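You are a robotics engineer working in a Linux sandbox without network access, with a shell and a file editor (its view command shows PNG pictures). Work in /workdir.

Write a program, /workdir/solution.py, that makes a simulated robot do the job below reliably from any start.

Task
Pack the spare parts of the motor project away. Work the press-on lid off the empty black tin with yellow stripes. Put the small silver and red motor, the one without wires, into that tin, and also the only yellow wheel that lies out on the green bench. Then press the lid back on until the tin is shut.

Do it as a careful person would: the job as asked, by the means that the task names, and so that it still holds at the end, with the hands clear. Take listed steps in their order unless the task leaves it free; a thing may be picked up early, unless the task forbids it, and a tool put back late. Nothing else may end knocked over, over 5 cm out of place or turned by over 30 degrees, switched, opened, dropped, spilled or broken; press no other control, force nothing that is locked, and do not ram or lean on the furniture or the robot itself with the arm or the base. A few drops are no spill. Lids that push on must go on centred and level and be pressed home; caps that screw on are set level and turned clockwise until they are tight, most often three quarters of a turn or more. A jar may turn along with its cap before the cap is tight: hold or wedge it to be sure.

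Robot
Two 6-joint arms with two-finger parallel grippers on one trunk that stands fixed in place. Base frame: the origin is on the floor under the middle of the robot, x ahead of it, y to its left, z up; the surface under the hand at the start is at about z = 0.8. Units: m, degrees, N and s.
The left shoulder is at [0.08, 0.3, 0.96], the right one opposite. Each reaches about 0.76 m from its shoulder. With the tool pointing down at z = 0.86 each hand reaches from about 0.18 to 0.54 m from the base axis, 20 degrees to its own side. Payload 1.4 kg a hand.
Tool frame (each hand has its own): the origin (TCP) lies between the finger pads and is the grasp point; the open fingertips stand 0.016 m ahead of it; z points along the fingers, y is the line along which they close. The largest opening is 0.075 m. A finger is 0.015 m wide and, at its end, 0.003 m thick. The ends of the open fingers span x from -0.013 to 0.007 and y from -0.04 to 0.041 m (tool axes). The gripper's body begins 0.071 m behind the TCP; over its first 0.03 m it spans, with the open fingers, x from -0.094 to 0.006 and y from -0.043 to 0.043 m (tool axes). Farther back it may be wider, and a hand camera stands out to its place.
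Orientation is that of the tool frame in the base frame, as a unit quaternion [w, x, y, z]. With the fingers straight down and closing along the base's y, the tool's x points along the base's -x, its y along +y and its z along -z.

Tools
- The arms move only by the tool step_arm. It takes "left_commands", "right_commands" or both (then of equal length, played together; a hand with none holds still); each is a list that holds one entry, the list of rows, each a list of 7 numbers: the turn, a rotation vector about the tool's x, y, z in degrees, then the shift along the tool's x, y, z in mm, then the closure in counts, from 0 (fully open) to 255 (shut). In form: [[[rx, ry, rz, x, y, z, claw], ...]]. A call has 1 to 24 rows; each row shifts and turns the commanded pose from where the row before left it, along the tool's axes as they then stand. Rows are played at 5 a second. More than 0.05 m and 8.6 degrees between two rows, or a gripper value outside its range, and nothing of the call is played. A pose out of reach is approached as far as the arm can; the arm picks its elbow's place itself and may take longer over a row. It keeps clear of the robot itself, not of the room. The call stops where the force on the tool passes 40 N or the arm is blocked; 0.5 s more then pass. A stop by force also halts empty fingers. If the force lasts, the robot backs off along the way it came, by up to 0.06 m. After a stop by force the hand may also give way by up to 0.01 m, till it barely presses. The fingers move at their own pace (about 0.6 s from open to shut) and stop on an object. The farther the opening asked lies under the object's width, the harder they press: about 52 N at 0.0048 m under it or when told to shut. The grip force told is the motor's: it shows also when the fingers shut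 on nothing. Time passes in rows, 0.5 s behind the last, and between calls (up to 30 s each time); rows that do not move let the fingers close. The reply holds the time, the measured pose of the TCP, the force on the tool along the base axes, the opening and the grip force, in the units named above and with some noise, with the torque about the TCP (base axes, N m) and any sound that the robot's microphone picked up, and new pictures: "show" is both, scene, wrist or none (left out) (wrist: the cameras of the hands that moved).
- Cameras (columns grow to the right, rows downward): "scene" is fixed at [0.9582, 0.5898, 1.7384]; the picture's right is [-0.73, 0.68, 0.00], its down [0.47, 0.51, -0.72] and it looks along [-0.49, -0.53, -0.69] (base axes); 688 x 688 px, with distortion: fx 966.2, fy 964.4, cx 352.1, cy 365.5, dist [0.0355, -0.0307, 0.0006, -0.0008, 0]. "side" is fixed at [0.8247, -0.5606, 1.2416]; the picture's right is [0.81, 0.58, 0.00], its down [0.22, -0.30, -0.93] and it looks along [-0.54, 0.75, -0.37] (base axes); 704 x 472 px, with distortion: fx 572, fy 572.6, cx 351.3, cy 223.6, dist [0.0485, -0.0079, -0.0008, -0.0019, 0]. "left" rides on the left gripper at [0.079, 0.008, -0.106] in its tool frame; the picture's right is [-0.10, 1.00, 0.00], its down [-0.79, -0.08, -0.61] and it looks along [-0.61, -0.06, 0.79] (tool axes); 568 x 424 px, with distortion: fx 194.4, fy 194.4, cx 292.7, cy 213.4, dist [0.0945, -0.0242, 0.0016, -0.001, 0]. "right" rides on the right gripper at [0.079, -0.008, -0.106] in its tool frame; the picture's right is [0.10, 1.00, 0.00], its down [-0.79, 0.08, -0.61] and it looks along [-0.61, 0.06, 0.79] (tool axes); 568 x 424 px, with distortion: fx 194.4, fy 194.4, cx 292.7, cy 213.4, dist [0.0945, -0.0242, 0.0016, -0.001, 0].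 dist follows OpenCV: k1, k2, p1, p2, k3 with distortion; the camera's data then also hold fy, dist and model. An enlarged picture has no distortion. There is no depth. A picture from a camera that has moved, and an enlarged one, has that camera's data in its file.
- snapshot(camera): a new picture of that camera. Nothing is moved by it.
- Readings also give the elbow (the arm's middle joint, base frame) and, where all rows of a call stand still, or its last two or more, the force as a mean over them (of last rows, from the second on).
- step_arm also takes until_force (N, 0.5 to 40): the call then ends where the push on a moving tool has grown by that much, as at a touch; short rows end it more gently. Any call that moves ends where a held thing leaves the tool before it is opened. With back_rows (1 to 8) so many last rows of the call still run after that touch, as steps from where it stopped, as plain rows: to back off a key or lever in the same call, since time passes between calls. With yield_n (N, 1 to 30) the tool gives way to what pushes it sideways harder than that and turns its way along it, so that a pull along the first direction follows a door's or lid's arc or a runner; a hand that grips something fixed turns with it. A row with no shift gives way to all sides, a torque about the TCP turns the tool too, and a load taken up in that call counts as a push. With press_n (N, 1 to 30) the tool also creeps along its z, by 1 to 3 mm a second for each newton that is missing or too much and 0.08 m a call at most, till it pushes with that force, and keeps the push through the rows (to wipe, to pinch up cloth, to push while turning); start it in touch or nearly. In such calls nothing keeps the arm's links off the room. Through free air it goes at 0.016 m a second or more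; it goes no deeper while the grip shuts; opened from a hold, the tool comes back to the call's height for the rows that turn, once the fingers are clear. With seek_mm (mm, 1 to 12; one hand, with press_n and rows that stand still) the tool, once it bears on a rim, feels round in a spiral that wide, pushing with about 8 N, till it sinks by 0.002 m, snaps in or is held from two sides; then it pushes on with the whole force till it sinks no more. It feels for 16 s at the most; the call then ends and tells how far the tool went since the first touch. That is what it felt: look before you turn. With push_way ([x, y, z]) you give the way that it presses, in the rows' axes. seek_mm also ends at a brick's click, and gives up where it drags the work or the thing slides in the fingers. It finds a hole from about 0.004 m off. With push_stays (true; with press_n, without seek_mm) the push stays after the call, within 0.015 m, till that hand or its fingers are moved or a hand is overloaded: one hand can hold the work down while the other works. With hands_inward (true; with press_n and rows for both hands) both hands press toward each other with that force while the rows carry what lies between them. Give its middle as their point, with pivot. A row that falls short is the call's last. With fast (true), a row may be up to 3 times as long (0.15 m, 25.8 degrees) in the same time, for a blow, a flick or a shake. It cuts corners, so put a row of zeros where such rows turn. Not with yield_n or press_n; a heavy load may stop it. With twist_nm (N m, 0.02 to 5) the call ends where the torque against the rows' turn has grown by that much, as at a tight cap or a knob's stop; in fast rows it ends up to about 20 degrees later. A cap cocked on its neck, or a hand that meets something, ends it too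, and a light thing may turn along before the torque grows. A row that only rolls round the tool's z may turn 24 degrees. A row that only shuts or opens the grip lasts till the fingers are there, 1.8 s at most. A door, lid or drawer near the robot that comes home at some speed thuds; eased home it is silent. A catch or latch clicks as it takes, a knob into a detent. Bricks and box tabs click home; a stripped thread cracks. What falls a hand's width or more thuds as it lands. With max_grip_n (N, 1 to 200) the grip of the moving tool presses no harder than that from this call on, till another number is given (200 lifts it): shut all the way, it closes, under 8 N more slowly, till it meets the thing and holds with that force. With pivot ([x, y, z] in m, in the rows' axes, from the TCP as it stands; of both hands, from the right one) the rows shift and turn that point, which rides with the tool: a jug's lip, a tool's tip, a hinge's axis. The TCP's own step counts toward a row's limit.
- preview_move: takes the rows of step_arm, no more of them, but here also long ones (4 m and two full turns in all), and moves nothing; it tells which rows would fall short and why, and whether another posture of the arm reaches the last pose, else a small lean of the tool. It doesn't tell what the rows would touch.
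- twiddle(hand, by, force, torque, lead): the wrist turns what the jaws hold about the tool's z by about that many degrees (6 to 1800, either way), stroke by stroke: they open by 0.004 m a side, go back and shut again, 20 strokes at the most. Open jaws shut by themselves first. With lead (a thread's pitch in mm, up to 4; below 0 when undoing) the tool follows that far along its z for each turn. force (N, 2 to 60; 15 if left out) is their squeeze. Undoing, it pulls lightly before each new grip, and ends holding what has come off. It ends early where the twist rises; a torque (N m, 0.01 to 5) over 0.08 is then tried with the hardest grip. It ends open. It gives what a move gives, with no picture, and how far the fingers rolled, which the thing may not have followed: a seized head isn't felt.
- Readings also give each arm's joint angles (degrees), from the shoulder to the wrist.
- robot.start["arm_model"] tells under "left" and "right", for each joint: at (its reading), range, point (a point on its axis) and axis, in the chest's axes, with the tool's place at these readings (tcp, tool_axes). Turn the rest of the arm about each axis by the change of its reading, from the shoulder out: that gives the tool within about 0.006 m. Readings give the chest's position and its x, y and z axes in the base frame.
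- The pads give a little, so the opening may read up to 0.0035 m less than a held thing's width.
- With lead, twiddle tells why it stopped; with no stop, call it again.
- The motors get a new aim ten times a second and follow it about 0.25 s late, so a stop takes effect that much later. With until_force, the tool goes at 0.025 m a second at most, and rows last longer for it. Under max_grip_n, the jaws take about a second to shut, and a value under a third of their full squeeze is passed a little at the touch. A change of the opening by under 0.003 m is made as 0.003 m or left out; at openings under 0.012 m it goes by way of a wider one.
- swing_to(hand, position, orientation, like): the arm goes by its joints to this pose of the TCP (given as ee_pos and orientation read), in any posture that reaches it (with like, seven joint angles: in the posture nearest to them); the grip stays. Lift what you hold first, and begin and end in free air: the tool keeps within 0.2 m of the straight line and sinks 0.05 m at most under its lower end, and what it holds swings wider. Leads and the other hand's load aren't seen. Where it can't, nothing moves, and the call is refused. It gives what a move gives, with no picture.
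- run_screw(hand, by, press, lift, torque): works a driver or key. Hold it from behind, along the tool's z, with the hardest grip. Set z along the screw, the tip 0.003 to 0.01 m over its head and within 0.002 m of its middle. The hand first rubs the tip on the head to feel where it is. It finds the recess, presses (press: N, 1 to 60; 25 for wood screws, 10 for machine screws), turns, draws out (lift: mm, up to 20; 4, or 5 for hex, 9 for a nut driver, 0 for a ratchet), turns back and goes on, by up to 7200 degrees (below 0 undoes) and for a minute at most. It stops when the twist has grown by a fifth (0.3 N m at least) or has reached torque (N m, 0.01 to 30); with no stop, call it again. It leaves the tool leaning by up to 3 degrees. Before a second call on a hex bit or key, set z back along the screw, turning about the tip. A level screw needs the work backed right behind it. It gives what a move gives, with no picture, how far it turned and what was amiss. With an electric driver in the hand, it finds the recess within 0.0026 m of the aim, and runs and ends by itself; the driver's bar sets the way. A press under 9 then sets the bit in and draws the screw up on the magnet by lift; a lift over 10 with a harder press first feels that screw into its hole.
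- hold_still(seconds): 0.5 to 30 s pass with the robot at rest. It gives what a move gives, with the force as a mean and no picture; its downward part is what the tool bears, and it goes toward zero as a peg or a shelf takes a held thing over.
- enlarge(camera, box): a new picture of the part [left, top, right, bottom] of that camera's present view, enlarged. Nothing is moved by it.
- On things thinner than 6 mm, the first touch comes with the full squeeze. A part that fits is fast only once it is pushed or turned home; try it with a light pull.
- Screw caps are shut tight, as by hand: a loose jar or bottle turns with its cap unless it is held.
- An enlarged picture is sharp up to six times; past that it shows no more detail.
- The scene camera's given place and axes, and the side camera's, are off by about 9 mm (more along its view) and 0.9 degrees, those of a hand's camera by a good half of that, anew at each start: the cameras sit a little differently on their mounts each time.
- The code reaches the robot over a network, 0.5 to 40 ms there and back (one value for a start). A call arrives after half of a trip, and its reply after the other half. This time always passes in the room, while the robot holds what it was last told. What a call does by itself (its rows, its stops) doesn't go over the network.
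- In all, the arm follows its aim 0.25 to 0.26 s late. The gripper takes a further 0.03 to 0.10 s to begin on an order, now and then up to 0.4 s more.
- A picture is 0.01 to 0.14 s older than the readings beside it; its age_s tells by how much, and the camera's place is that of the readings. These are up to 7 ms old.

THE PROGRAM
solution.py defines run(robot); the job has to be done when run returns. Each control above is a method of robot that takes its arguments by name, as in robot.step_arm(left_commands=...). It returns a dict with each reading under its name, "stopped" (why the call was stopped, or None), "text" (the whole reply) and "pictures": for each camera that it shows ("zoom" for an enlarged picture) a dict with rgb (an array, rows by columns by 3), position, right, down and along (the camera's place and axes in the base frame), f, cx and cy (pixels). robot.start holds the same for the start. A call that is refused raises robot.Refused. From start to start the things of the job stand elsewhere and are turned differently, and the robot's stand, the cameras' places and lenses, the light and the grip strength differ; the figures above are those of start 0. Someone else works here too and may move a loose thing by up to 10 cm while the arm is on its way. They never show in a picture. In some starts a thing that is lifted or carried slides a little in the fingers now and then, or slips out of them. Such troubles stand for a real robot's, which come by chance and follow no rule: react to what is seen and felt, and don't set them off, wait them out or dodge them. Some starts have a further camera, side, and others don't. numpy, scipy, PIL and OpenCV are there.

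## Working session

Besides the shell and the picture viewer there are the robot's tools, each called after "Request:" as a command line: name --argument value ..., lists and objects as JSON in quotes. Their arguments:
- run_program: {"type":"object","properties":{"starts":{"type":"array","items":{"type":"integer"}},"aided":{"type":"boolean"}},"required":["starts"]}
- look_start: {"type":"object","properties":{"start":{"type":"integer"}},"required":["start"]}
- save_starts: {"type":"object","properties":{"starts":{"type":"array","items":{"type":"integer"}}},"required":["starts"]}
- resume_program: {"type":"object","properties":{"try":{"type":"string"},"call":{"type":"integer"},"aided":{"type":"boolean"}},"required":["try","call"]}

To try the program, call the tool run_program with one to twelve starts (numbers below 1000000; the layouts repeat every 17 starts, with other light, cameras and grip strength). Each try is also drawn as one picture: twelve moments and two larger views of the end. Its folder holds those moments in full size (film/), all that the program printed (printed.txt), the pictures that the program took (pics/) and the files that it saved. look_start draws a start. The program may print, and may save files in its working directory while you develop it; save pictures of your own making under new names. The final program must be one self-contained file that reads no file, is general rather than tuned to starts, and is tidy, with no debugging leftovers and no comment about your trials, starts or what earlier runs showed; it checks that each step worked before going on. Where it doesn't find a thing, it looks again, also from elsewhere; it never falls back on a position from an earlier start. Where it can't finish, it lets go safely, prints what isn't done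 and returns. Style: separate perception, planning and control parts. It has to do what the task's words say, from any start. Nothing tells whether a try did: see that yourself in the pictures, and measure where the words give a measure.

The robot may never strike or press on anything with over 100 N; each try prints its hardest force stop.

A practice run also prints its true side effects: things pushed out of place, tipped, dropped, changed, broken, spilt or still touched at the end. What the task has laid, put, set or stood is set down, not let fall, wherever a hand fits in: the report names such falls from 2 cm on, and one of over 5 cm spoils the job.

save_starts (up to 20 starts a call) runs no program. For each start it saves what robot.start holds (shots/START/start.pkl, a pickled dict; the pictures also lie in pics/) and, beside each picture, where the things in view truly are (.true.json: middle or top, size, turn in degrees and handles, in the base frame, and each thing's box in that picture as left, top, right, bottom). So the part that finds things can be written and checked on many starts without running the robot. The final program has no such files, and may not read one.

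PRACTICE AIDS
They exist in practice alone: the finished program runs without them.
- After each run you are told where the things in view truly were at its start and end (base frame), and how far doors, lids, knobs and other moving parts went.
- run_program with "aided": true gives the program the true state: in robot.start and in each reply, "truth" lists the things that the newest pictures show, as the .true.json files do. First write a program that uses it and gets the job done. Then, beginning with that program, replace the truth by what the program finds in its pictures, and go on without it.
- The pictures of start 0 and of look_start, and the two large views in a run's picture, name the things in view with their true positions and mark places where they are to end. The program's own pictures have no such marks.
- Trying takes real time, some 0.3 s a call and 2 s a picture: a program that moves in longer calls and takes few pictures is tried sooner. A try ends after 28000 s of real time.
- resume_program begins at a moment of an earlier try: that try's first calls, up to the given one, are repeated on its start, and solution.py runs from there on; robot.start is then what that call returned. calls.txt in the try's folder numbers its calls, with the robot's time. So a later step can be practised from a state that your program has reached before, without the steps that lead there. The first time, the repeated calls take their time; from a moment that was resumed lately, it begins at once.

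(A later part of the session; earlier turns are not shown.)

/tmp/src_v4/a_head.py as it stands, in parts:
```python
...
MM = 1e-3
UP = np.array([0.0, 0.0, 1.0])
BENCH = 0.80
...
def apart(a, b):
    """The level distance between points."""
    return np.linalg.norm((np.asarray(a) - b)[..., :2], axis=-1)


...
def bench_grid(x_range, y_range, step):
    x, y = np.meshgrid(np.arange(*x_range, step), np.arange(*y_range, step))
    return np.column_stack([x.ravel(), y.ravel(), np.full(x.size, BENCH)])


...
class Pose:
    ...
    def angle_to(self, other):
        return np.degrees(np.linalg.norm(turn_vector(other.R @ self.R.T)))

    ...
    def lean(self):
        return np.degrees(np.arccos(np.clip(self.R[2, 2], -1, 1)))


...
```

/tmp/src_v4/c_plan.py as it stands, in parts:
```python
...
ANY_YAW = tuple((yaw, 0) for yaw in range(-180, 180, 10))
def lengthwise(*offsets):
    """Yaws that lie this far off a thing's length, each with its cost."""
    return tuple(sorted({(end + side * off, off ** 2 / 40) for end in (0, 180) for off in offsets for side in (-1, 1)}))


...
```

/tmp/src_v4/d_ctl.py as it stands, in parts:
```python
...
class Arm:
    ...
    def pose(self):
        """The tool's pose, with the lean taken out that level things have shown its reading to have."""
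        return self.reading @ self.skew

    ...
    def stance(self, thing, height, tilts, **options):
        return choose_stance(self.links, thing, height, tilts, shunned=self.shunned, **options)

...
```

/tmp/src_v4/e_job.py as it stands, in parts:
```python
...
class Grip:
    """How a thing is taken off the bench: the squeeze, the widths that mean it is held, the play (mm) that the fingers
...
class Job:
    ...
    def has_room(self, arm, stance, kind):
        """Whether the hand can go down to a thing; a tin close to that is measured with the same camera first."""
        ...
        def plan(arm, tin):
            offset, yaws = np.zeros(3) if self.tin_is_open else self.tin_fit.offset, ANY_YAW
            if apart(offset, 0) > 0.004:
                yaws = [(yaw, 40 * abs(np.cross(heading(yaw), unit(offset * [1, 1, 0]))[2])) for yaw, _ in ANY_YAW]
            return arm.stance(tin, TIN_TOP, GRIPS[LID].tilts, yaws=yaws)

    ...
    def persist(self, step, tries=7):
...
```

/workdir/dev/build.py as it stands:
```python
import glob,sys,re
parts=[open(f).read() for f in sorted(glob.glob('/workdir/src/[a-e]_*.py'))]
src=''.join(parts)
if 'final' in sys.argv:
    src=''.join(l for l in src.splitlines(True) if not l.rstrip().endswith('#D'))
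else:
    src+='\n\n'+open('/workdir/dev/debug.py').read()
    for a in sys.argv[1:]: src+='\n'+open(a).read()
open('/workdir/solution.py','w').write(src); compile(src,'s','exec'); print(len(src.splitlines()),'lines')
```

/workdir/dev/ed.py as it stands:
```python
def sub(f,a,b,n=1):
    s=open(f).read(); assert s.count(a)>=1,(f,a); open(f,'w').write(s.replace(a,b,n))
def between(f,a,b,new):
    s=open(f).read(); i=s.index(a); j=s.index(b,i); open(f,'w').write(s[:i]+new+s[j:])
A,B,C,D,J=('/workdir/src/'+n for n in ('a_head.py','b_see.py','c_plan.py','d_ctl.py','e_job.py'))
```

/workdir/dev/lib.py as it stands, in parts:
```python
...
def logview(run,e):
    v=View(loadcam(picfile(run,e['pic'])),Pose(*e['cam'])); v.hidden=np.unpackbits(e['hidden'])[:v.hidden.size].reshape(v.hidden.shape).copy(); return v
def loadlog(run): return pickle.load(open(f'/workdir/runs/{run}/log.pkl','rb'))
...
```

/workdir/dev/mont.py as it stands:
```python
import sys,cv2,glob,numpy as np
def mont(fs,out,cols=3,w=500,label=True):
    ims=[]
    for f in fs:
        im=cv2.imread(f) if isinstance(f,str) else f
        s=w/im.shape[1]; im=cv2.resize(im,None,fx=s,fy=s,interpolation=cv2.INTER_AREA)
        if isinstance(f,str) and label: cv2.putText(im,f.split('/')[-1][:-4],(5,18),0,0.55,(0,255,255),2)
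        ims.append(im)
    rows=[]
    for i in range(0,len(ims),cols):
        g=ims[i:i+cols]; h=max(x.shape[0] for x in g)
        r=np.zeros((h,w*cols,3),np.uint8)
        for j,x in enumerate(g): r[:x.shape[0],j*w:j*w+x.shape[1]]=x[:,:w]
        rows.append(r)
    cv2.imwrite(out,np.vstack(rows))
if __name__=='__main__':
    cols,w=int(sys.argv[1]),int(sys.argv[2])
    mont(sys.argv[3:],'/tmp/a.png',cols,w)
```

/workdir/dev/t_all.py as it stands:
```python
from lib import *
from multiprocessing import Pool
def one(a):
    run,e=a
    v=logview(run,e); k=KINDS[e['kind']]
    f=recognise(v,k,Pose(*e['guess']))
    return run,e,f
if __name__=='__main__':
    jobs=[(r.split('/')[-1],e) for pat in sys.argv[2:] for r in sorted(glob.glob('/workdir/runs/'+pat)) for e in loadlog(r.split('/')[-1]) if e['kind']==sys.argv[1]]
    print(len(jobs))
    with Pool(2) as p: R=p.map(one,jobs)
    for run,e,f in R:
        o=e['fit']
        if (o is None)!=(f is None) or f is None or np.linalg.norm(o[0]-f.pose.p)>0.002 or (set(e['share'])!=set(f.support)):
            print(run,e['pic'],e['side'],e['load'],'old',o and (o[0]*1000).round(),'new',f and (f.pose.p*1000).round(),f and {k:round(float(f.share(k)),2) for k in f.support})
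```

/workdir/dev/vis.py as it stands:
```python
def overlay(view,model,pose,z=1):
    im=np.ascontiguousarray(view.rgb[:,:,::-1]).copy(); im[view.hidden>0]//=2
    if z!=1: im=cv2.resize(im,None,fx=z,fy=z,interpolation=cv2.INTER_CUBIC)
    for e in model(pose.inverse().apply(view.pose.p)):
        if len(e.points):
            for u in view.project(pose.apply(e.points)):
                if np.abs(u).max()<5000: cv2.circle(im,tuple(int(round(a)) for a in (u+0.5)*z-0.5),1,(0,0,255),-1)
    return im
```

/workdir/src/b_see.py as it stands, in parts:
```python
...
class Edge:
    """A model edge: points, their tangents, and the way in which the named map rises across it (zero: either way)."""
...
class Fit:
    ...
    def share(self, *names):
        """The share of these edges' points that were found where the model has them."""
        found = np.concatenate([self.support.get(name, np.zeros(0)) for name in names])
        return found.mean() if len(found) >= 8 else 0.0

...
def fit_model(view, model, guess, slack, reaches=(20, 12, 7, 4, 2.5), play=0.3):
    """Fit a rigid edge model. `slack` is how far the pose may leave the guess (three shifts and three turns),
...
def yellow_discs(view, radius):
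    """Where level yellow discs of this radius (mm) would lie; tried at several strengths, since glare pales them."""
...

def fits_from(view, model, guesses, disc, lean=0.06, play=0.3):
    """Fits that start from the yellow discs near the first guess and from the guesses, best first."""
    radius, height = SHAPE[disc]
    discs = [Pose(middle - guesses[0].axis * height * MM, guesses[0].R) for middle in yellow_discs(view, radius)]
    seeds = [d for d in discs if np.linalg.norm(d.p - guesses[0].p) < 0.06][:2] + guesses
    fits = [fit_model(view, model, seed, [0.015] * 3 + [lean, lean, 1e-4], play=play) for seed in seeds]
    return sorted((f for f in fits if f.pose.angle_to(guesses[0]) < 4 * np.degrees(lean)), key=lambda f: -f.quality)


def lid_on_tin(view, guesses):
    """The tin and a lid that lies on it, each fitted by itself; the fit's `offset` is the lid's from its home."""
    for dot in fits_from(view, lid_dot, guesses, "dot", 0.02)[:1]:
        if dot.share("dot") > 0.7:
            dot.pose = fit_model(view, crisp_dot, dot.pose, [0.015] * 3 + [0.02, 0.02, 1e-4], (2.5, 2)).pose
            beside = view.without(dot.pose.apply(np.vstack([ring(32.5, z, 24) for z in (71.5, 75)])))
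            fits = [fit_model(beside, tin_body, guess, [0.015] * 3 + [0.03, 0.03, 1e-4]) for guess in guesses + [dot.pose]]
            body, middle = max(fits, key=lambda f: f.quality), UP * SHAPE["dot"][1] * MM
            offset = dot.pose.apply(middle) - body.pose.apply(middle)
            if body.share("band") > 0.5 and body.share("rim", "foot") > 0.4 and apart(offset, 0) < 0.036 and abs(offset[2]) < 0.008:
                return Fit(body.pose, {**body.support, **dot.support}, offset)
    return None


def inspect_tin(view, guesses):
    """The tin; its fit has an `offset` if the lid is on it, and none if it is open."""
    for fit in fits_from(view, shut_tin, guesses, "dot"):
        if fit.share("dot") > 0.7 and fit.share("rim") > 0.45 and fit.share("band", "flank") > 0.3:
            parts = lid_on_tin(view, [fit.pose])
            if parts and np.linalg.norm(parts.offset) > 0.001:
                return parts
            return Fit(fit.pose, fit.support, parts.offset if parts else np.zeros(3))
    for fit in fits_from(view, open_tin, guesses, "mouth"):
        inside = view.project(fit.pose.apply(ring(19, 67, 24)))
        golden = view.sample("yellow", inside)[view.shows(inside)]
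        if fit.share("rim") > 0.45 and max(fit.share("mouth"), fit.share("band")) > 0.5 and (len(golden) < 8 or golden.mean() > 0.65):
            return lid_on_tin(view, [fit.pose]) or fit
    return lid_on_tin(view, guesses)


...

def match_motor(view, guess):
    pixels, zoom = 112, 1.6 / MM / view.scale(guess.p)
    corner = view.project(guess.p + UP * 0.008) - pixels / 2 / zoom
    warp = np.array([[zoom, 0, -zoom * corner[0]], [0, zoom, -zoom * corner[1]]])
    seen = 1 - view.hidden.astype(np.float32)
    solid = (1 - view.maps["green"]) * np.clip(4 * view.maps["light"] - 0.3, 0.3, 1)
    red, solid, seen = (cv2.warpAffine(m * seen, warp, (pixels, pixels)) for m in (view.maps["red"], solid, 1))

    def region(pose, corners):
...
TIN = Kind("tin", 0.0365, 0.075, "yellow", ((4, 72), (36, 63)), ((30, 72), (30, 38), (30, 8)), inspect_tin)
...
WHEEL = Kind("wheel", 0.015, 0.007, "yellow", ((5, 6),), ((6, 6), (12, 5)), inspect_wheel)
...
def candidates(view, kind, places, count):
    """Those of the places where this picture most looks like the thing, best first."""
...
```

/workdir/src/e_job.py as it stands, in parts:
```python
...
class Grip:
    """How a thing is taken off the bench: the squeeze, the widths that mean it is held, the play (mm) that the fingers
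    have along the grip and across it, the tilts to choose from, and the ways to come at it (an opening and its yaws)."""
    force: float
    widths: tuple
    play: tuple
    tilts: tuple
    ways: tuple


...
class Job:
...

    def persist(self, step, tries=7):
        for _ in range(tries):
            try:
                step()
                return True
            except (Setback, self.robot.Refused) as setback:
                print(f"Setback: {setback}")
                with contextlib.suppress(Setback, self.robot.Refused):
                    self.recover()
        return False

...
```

```bash
cd /workdir/dev && cat > t_x.py <<'E'
from lib import *
run='040_start111'
for e in loadlog(run):
    if e['pic'] in (15,17,18,19):
        v=logview(run,e); g=Pose(*e['guess'])
        print(e['pic'],g.p, v.pose.p, 'discs',yellow_discs(v,10.86))
        span = (-TIN.bound - 0.015, TIN.bound + 0.015)
        places = bench_grid(span, span, 0.002) - UP * BENCH + g.p
        print(' cands',[c.p for c in candidates(v,TIN,places,1)])
        for f in fits_from(v,shut_tin,[g]+candidates(v,TIN,places,1),'dot'):
            print('  ',f.pose.p,round(f.pose.lean,1),{k:round(float(f.share(k)),2) for k in f.support})
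E
python3 t_x.py; grep -i "tin\b" ../runs/040_start111/*.txt | grep -v "see tin\|line_up" | head; ls ../runs/040_start111
```

```text
15 [0.372 0.059 0.808] [0.319 0.158 1.001] discs [array([0.355, 0.094, 0.875]), array([0.353, 0.097, 0.879])]
 cands [array([0.353, 0.096, 0.808])]
   [0.351 0.092 0.8  ] 3.7 {'rim': 0.93, 'foot': 0.0, 'flank': 0.0, 'dot': 1.0}
   [0.351 0.092 0.8  ] 3.7 {'rim': 0.93, 'foot': 0.0, 'flank': 0.0, 'dot': 1.0}
   [0.351 0.092 0.8  ] 3.7 {'rim': 0.93, 'foot': 0.0, 'flank': 0.0, 'dot': 1.0}
   [0.374 0.057 0.81 ] 0.2 {'rim': 0.01, 'band': 0.04, 'foot': 0.0, 'flank': 0.02, 'lid': 0.0, 'dot': 0.0}
17 [0.353 0.09  0.8  ] [0.319 0.158 1.001] discs [array([0.354, 0.095, 0.876]), array([0.353, 0.097, 0.88 ])]
 cands [array([0.354, 0.089, 0.8  ])]
   [0.35  0.093 0.801] 3.8 {'rim': 0.9, 'foot': 0.85, 'flank': 0.0, 'dot': 1.0}
   [0.35  0.093 0.801] 3.8 {'rim': 0.9, 'foot': 0.81, 'flank': 0.03, 'dot': 1.0}
   [0.35  0.093 0.801] 3.8 {'rim': 0.9, 'foot': 0.81, 'flank': 0.0, 'dot': 1.0}
   [0.35  0.093 0.801] 3.8 {'rim': 0.9, 'foot': 0.81, 'flank': 0.0, 'dot': 1.0}
18 [0.245 0.021 0.8  ] [0.319 0.158 1.001] discs []
 cands [array([0.246, 0.016, 0.8  ])]
   [0.247 0.024 0.798] 0.2 {'rim': 0.1, 'band': 0.04, 'foot': 0.02, 'flank': 0.0, 'lid': 0.0, 'dot': 0.0}
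   [0.248 0.018 0.799] 0.3 {'rim': 0.09, 'band': 0.03, 'foot': 0.02, 'flank': 0.0, 'lid': 0.0, 'dot': 0.0}
19 [ 0.251 -0.045  0.8  ] [0.319 0.158 1.001] discs []
 cands [array([ 0.25 , -0.038,  0.8  ])]
   [ 0.253 -0.048  0.798] 0.9 {'rim': 0.1, 'band': 0.03, 'foot': 0.02, 'flank': 0.0, 'lid': 0.0, 'dot': 0.0}
   [ 0.252 -0.035  0.799] 0.2 {'rim': 0.09, 'band': 0.03, 'foot': 0.02, 'flank': 0.0, 'lid': 0.0, 'dot': 0.0}
../runs/040_start111/printed.txt:[18] engage tin left -60 20 0.075 44 [372.26  59.31 800.  ]
../runs/040_start111/printed.txt:Setback: the tin is not where it was
../runs/040_start111/printed.txt:[34] engage tin right 110 26 0.075 33 [372.07  59.65 800.  ]
../runs/040_start111/printed.txt:[210] engage tin left -30 23 0.075 46 [357.14  97.71 800.  ]
../runs/040_start111/printed.txt:[220]   in tin 23 36 [0.83 0.21 0.78] 0.0189
../runs/040_start111/printed.txt:[278] engage tin left -30 23 0.075 46 [373.15  94.21 800.  ]
../runs/040_start111/printed.txt:[287]   in tin 23 30 [-1.11  0.9  -1.98] 0.0281
../runs/040_start111/printed.txt:[347] engage tin left -30 19.91089568747761 0.075 46 [360.28  95.4  800.  ]
../runs/040_start111/printed.txt:The parts are packed and the tin is shut.
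calls.txt
film
film.png
log.pkl
pics
printed.txt
solution.py
```

```bash
cd /workdir && PYTHONPATH=dev python3 - <<'E'
from ed import *
sub(B,'''        if fit.share("dot") > 0.7 and fit.share("rim") > 0.45 and fit.share("band", "flank") > 0.3:
''','''        if fit.share("dot") > 0.7 and fit.share("rim") > 0.45 and (fit.share("band", "flank") > 0.3 or fit.share("foot") > 0.5):
''')
sub(J,'def persist(self, step, tries=7):','def persist(self, step, tries=10):')
E
cd dev && time python3 t_all.py tin '040_*' '039_start10[3-5]' 2>&1 | tail -70
```

```text
040_start110 15 left None old None new None None
040_start110 31 None None old None new None None
040_start110 32 None None old None new None None
040_start110 33 None None old None new None None
040_start110 55 None None old None new None None
040_start110 56 None None old None new None None
040_start111 6 None None old None new None None
040_start111 7 None None old None new None None
040_start111 8 None None old None new None None
040_start111 15 left None old None new None None
040_start111 17 None None old None new [350.  93. 801.] {'rim': 0.9, 'foot': 0.81, 'flank': 0.03, 'dot': 1.0}
040_start111 18 None None old None new None None
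040_start111 19 None None old None new None None
040_start111 21 None None old None new None None
040_start111 22 None None old None new None None
040_start111 23 None None old None new None None
040_start111 34 right None old None new None None
040_start111 48 None None old None new None None
040_start111 49 None None old None new None None
040_start111 50 None None old None new None None
040_start111 52 None None old None new None None
040_start111 53 None None old None new None None
040_start111 54 None None old None new None None
040_start111 56 None None old None new None None
040_start111 57 None None old None new None None
040_start111 58 None None old None new None None
040_start111 92 None None old None new None None
040_start111 93 None None old None new None None
040_start111 94 None None old None new None None
040_start112 16 left None old None new None None
039_start103 7 None None old None new None None
039_start103 8 None None old None new None None
039_start103 31 right None old None new [415. -49. 804.] {'rim': 0.67, 'band': 1.0, 'foot': 0.9, 'flank': 0.68, 'mouth': 0.68}
039_start103 46 None None old None new None None
039_start103 47 None None old None new None None
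039_start103 48 None None old None new None None
039_start103 50 None None old None new None None
039_start103 51 None None old None new None None
039_start103 52 None None old None new None None
039_start103 58 None None old None new None None
039_start103 59 None None old None new None None
039_start103 60 None None old None new None None
039_start103 62 None None old None new None None
039_start103 63 None None old None new None None
039_start103 64 None None old None new None None
039_start103 70 None None old None new None None
039_start103 71 None None old None new None None
039_start103 72 None None old None new None None
039_start103 74 None None old None new None None
039_start103 75 None None old None new None None
039_start103 76 None None old None new None None
039_start103 82 None None old None new None None
039_start103 83 None None old None new None None
039_start103 84 None None old None new None None
039_start103 86 None None old None new None None
039_start103 87 None None old None new None None
039_start103 88 None None old None new None None
039_start103 94 None None old None new None None
039_start103 95 None None old None new None None
039_start103 96 None None old None new None None
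039_start103 98 None None old None new None None
039_start103 99 None None old None new None None
039_start103 100 None None old None new None None
039_start103 106 None None old None new None None
039_start103 107 None None old None new None None
039_start103 108 None None old None new None None
039_start103 110 None None old None new None None
039_start103 111 None None old None new None None
039_start103 112 None None old None new None None
039_start104 15 left None old None new None None
real	1m54.330s
user	3m20.218s
sys	0m4.619s
```

```bash
cd /workdir && cp -r src /tmp/src_v5 && python3 dev/build.py final && python3 - <<'E'
import ast,re,collections
src=open('solution.py').read(); t=ast.parse(src)
words=collections.Counter(re.findall(r'[A-Za-z_]\w*',src))
defs=set()
for n in ast.walk(t):
    if isinstance(n,(ast.FunctionDef,ast.ClassDef)): defs.add(n.name)
    elif isinstance(n,ast.Name) and isinstance(n.ctx,ast.Store): defs.add(n.id)
    elif isinstance(n,ast.Attribute) and isinstance(n.ctx,ast.Store): defs.add(n.attr)
    elif isinstance(n,ast.alias): defs.add((n.asname or n.name).split('.')[0])
    elif isinstance(n,ast.arg): defs.add(n.arg)
print('once:',[d for d in defs if words[d]<2])
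# per function unused locals/args
for f in ast.walk(t):
    if isinstance(f,ast.FunctionDef):
        st={n.id for n in ast.walk(f) if isinstance(n,ast.Name) and isinstance(n.ctx,ast.Store)}|{a.arg for a in f.args.args}
        ld={n.id for n in ast.walk(f) if isinstance(n,ast.Name) and isinstance(n.ctx,ast.Load)}
        u=[x for x in st-ld if not x.startswith('_') and x!='self']
        if u: print(f.name,u)
L=src.splitlines()
print([(i+1,len(l)) for i,l in enumerate(L) if len(l)>130], sum(len(l)>120 for l in L))
print([l for l in L if 'dbg' in l or 'log_fit' in l or 'STATS' in l or '#D' in l or 'open(' in l])
print([l for l in L if '#' in l])
E
```

```text
1564 lines
once: ['__matmul__']
[(409, 132), (425, 134), (481, 135), (502, 135)] 19
['    def tin_is_open(self):']
['# ---------------------------------------------------------------- geometry', '# ---------------------------------------------------------------- perception: pictures and edge fitting', '# ---------------------------------------------------------------- perception: the things and their shapes', "# ---------------------------------------------------------------- perception: the hand's own fingers", '# ---------------------------------------------------------------- planning', '# ---------------------------------------------------------------- control', '    # -- readings', '    # -- motion', '    # -- the camera', '# ---------------------------------------------------------------- the job', '    # -- finding things', '    # -- bringing a hand to a thing', '    # -- taking and laying down', '    # -- opening the tin', '    # -- filling the tin', '    # -- shutting the tin', '    # -- the course of the job']
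```

```bash
cd /workdir && for f in src/*.py; do awk -v f=$f 'length>120 && !/#D$/ {print f":"NR": "$0}' $f; done
```

```text
src/b_see.py:295:             fits = [fit_model(beside, tin_body, guess, [0.015] * 3 + [0.03, 0.03, 1e-4]) for guess in guesses + [dot.pose]]
src/b_see.py:298:             if body.share("band") > 0.5 and body.share("rim", "foot") > 0.4 and apart(offset, 0) < 0.036 and abs(offset[2]) < 0.008:
src/b_see.py:306:         if fit.share("dot") > 0.7 and fit.share("rim") > 0.45 and (fit.share("band", "flank") > 0.3 or fit.share("foot") > 0.5):
src/b_see.py:314:         if fit.share("rim") > 0.45 and max(fit.share("mouth"), fit.share("band")) > 0.5 and (len(golden) < 8 or golden.mean() > 0.65):
src/b_see.py:360:         return cv2.fillConvexPoly(np.zeros((pixels, pixels), np.uint8), hull, 255, cv2.LINE_8, 4) / np.float32(255) * seen
src/b_see.py:370:         return ((cap * (2.5 * red - 1)).sum() + (whole * (2 * solid - 1)).sum()) / 1000 - 0.02 * ((pose.p[2] - guess.p[2]) / 0.01) ** 2
src/b_see.py:391:     cap_match, outline = (np.minimum(a, b * near).sum() / (np.maximum(a, b * near).sum() + 1) for a, b in ((cap, red), (whole, solid)))
src/b_see.py:488:                       Edge(name + " tip", np.array(apex) * MM, np.tile([0, 1.0, 0], (8, 1)), np.tile(UP, (8, 1)), "bench")]
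src/c_plan.py:47:         shoulder = np.arctan2(radius, height) - np.arctan2(self.LOWER * np.sin(elbow), self.UPPER + self.LOWER * np.cos(elbow))
src/d_ctl.py:18:     """How closely a hand is to be placed: mm along the grip, across it and upward, and degrees between its fingers' heights."""
src/d_ctl.py:126:         """What the fingertips lack to the target, as shifts and turns along the grip, across it and upward; and those axes."""
src/e_job.py:6:     have along the grip and across it, the tilts to choose from, and the ways to come at it (an opening and its yaws)."""
src/e_job.py:16:     WHEEL: Grip(25, (0.022, 0.033), (2.5, 3.5), (20, 10, 0, 30, -10, 38, -20, 45), ((0.050, ANY_YAW), (0.042, ANY_YAW))),
src/e_job.py:18:                 ((0.046, lengthwise(0, 10, 20, 30, 40)), (0.038, lengthwise(0, 10, 20, 30)), (0.054, lengthwise(80, 90)))),
src/e_job.py:111:         `floor` is the bench's height, if the hand has felt it; the steeper the view, the more that tells of the distance.
src/e_job.py:150:         """Bring the best placed hand over a thing, following it if it has been moved; plan(arm, thing) gives a stance."""
src/e_job.py:161:             if apart(seen.p, thing.p) < 0.03 and seen.angle_to(thing) < 20 and (kind is TIN or self.has_room(arm, stance, kind)):
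src/e_job.py:335:         """Lift the gripped lid; if it snaps back or the tin is seen to come along, lower it again. Tells whether it is off."""
src/e_job.py:576:         print("Not done: " + ", ".join(name for name, _ in steps) if steps else "The parts are packed and the tin is shut.")
```

```bash
cd /workdir && PYTHONPATH=dev python3 - <<'E'
from ed import *
sub(B,'''            fits = [fit_model(beside, tin_body, guess, [0.015] * 3 + [0.03, 0.03, 1e-4]) for guess in guesses + [dot.pose]]
''','''            fits = [fit_model(beside, tin_body, guess, standing_slack(0.03)) for guess in guesses + [dot.pose]]
''')
sub(B,'''dot.pose, [0.015] * 3 + [0.02, 0.02, 1e-4], (2.5, 2))''','''dot.pose, standing_slack(0.02), (2.5, 2))''')
sub(B,'''seed, [0.015] * 3 + [lean, lean, 1e-4], play=play)''','''seed, standing_slack(lean), play=play)''')
sub(B,'''def fits_from(view''','''def standing_slack(lean):
    """The slack of a round thing that may lean by about this much (radians)."""
    return [0.015, 0.015, 0.015, lean, lean, 1e-4]


def fits_from(view''')
sub(B,'''            if body.share("band") > 0.5 and body.share("rim", "foot") > 0.4 and apart(offset, 0) < 0.036 and abs(offset[2]) < 0.008:
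''','''            on_top = apart(offset, 0) < 0.036 and abs(offset[2]) < 0.008
            if on_top and body.share("band") > 0.5 and body.share("rim", "foot") > 0.4:
''')
sub(B,'''        if fit.share("dot") > 0.7 and fit.share("rim") > 0.45 and (fit.share("band", "flank") > 0.3 or fit.share("foot") > 0.5):
''','''        tall = fit.share("band", "flank") > 0.3 or fit.share("foot") > 0.5
        if tall and fit.share("dot") > 0.7 and fit.share("rim") > 0.45:
''')
sub(B,'''        if fit.share("rim") > 0.45 and max(fit.share("mouth"), fit.share("band")) > 0.5 and (len(golden) < 8 or golden.mean() > 0.65):
''','''        hollow = len(golden) < 8 or golden.mean() > 0.65
        if hollow and fit.share("rim") > 0.45 and max(fit.share("mouth"), fit.share("band")) > 0.5:
''')
sub(B,'''        return cv2.fillConvexPoly(np.zeros((pixels, pixels), np.uint8), hull, 255, cv2.LINE_8, 4) / np.float32(255) * seen
''','''        mask = cv2.fillConvexPoly(np.zeros((pixels, pixels), np.uint8), hull, 255, cv2.LINE_8, 4)
        return mask / np.float32(255) * seen
''')
sub(B,'''        return ((cap * (2.5 * red - 1)).sum() + (whole * (2 * solid - 1)).sum()) / 1000 - 0.02 * ((pose.p[2] - guess.p[2]) / 0.01) ** 2
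''','''        agreement = (cap * (2.5 * red - 1)).sum() + (whole * (2 * solid - 1)).sum()
        return agreement / 1000 - 0.02 * ((pose.p[2] - guess.p[2]) / 0.01) ** 2
''')
sub(B,'''    cap_match, outline = (np.minimum(a, b * near).sum() / (np.maximum(a, b * near).sum() + 1) for a, b in ((cap, red), (whole, solid)))
''','''    cap_match, outline = overlap(cap, red * near), overlap(whole, solid * near)
''')
sub(B,'''def match_motor(view, guess):''','''def overlap(a, b):
    return np.minimum(a, b).sum() / (np.maximum(a, b).sum() + 1)


def match_motor(view, guess):''')
sub(B,'''                      Edge(name + " tip", np.array(apex) * MM, np.tile([0, 1.0, 0], (8, 1)), np.tile(UP, (8, 1)), "bench")]
''','''                      Edge(name + " tip", np.array(apex) * MM, np.tile([0, 1.0, 0], (8, 1)),
                           np.tile(UP, (8, 1)), "bench")]
''')
sub(C,'''        shoulder = np.arctan2(radius, height) - np.arctan2(self.LOWER * np.sin(elbow), self.UPPER + self.LOWER * np.cos(elbow))
''','''        raised = np.arctan2(self.LOWER * np.sin(elbow), self.UPPER + self.LOWER * np.cos(elbow))
        shoulder = np.arctan2(radius, height) - raised
''')
sub(D,'''"""How closely a hand is to be placed: mm along the grip, across it and upward, and degrees between its fingers' heights."""''',
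'''"""How closely a hand is to be placed: mm along the grip, across it and upward, and degrees of sideways lean."""''')
sub(D,'''"""What the fingertips lack to the target, as shifts and turns along the grip, across it and upward; and those axes."""''',
'''"""What the fingertips lack to the target (shifts, turns) along the grip, across it and up; and those axes."""''')
sub(J,'''    """How a thing is taken off the bench: the squeeze, the widths that mean it is held, the play (mm) that the fingers
    have along the grip and across it, the tilts to choose from, and the ways to come at it (an opening and its yaws)."""
''','''    """How a thing is taken off the bench.

    That is the squeeze, the widths that mean it is held, the play (mm) that the fingers have along the grip and
    across it, the tilts to choose from, and the ways to come at it (each an opening with its yaws).
    """
''')
sub(J,'''    WHEEL: Grip(25, (0.022, 0.033), (2.5, 3.5), (20, 10, 0, 30, -10, 38, -20, 45), ((0.050, ANY_YAW), (0.042, ANY_YAW))),
''','''    WHEEL: Grip(25, (0.022, 0.033), (2.5, 3.5), (20, 10, 0, 30, -10, 38, -20, 45),
                ((0.050, ANY_YAW), (0.042, ANY_YAW))),
''')
sub(J,'''                ((0.046, lengthwise(0, 10, 20, 30, 40)), (0.038, lengthwise(0, 10, 20, 30)), (0.054, lengthwise(80, 90)))),
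''','''                ((0.046, lengthwise(0, 10, 20, 30, 40)), (0.038, lengthwise(0, 10, 20, 30)),
                 (0.054, lengthwise(80, 90)))),
''')
sub(J,'''`floor` is the bench's height, if the hand has felt it; the steeper the view, the more that tells of the distance.''',
'''`floor` is the bench's height, if the hand has felt it; the steeper the view, the more that tells.''')
sub(J,'''"""Bring the best placed hand over a thing, following it if it has been moved; plan(arm, thing) gives a stance."""''',
'''"""Bring the best placed hand over a thing, following it if it is moved; plan(arm, thing) gives a stance."""''')
sub(J,'''            if apart(seen.p, thing.p) < 0.03 and seen.angle_to(thing) < 20 and (kind is TIN or self.has_room(arm, stance, kind)):
''','''            as_planned = apart(seen.p, thing.p) < 0.03 and seen.angle_to(thing) < 20
            if as_planned and (kind is TIN or self.has_room(arm, stance, kind)):
''')
sub(J,'''"""Lift the gripped lid; if it snaps back or the tin is seen to come along, lower it again. Tells whether it is off."""''',
'''"""Lift the gripped lid and tell whether it is off; if it snaps back or the tin comes along, lower it again."""''')
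sub(J,'''        print("Not done: " + ", ".join(name for name, _ in steps) if steps else "The parts are packed and the tin is shut.")
''','''        if steps:
            print("Not done: " + ", ".join(name for name, _ in steps))
        else:
            print("The parts are packed and the tin is shut.")
''')
E
for f in src/*.py; do awk -v f=$f 'length>120 && !/#D$/ {print f":"NR": "$0}' $f; done; python3 dev/build.py final; cd dev; python3 t_all.py motor '040_start10[34]' | grep -v "old None new None"; python3 t_all.py tin '040_start112' | grep -v "old None new None"
```

```text
1589 lines
110
25
```

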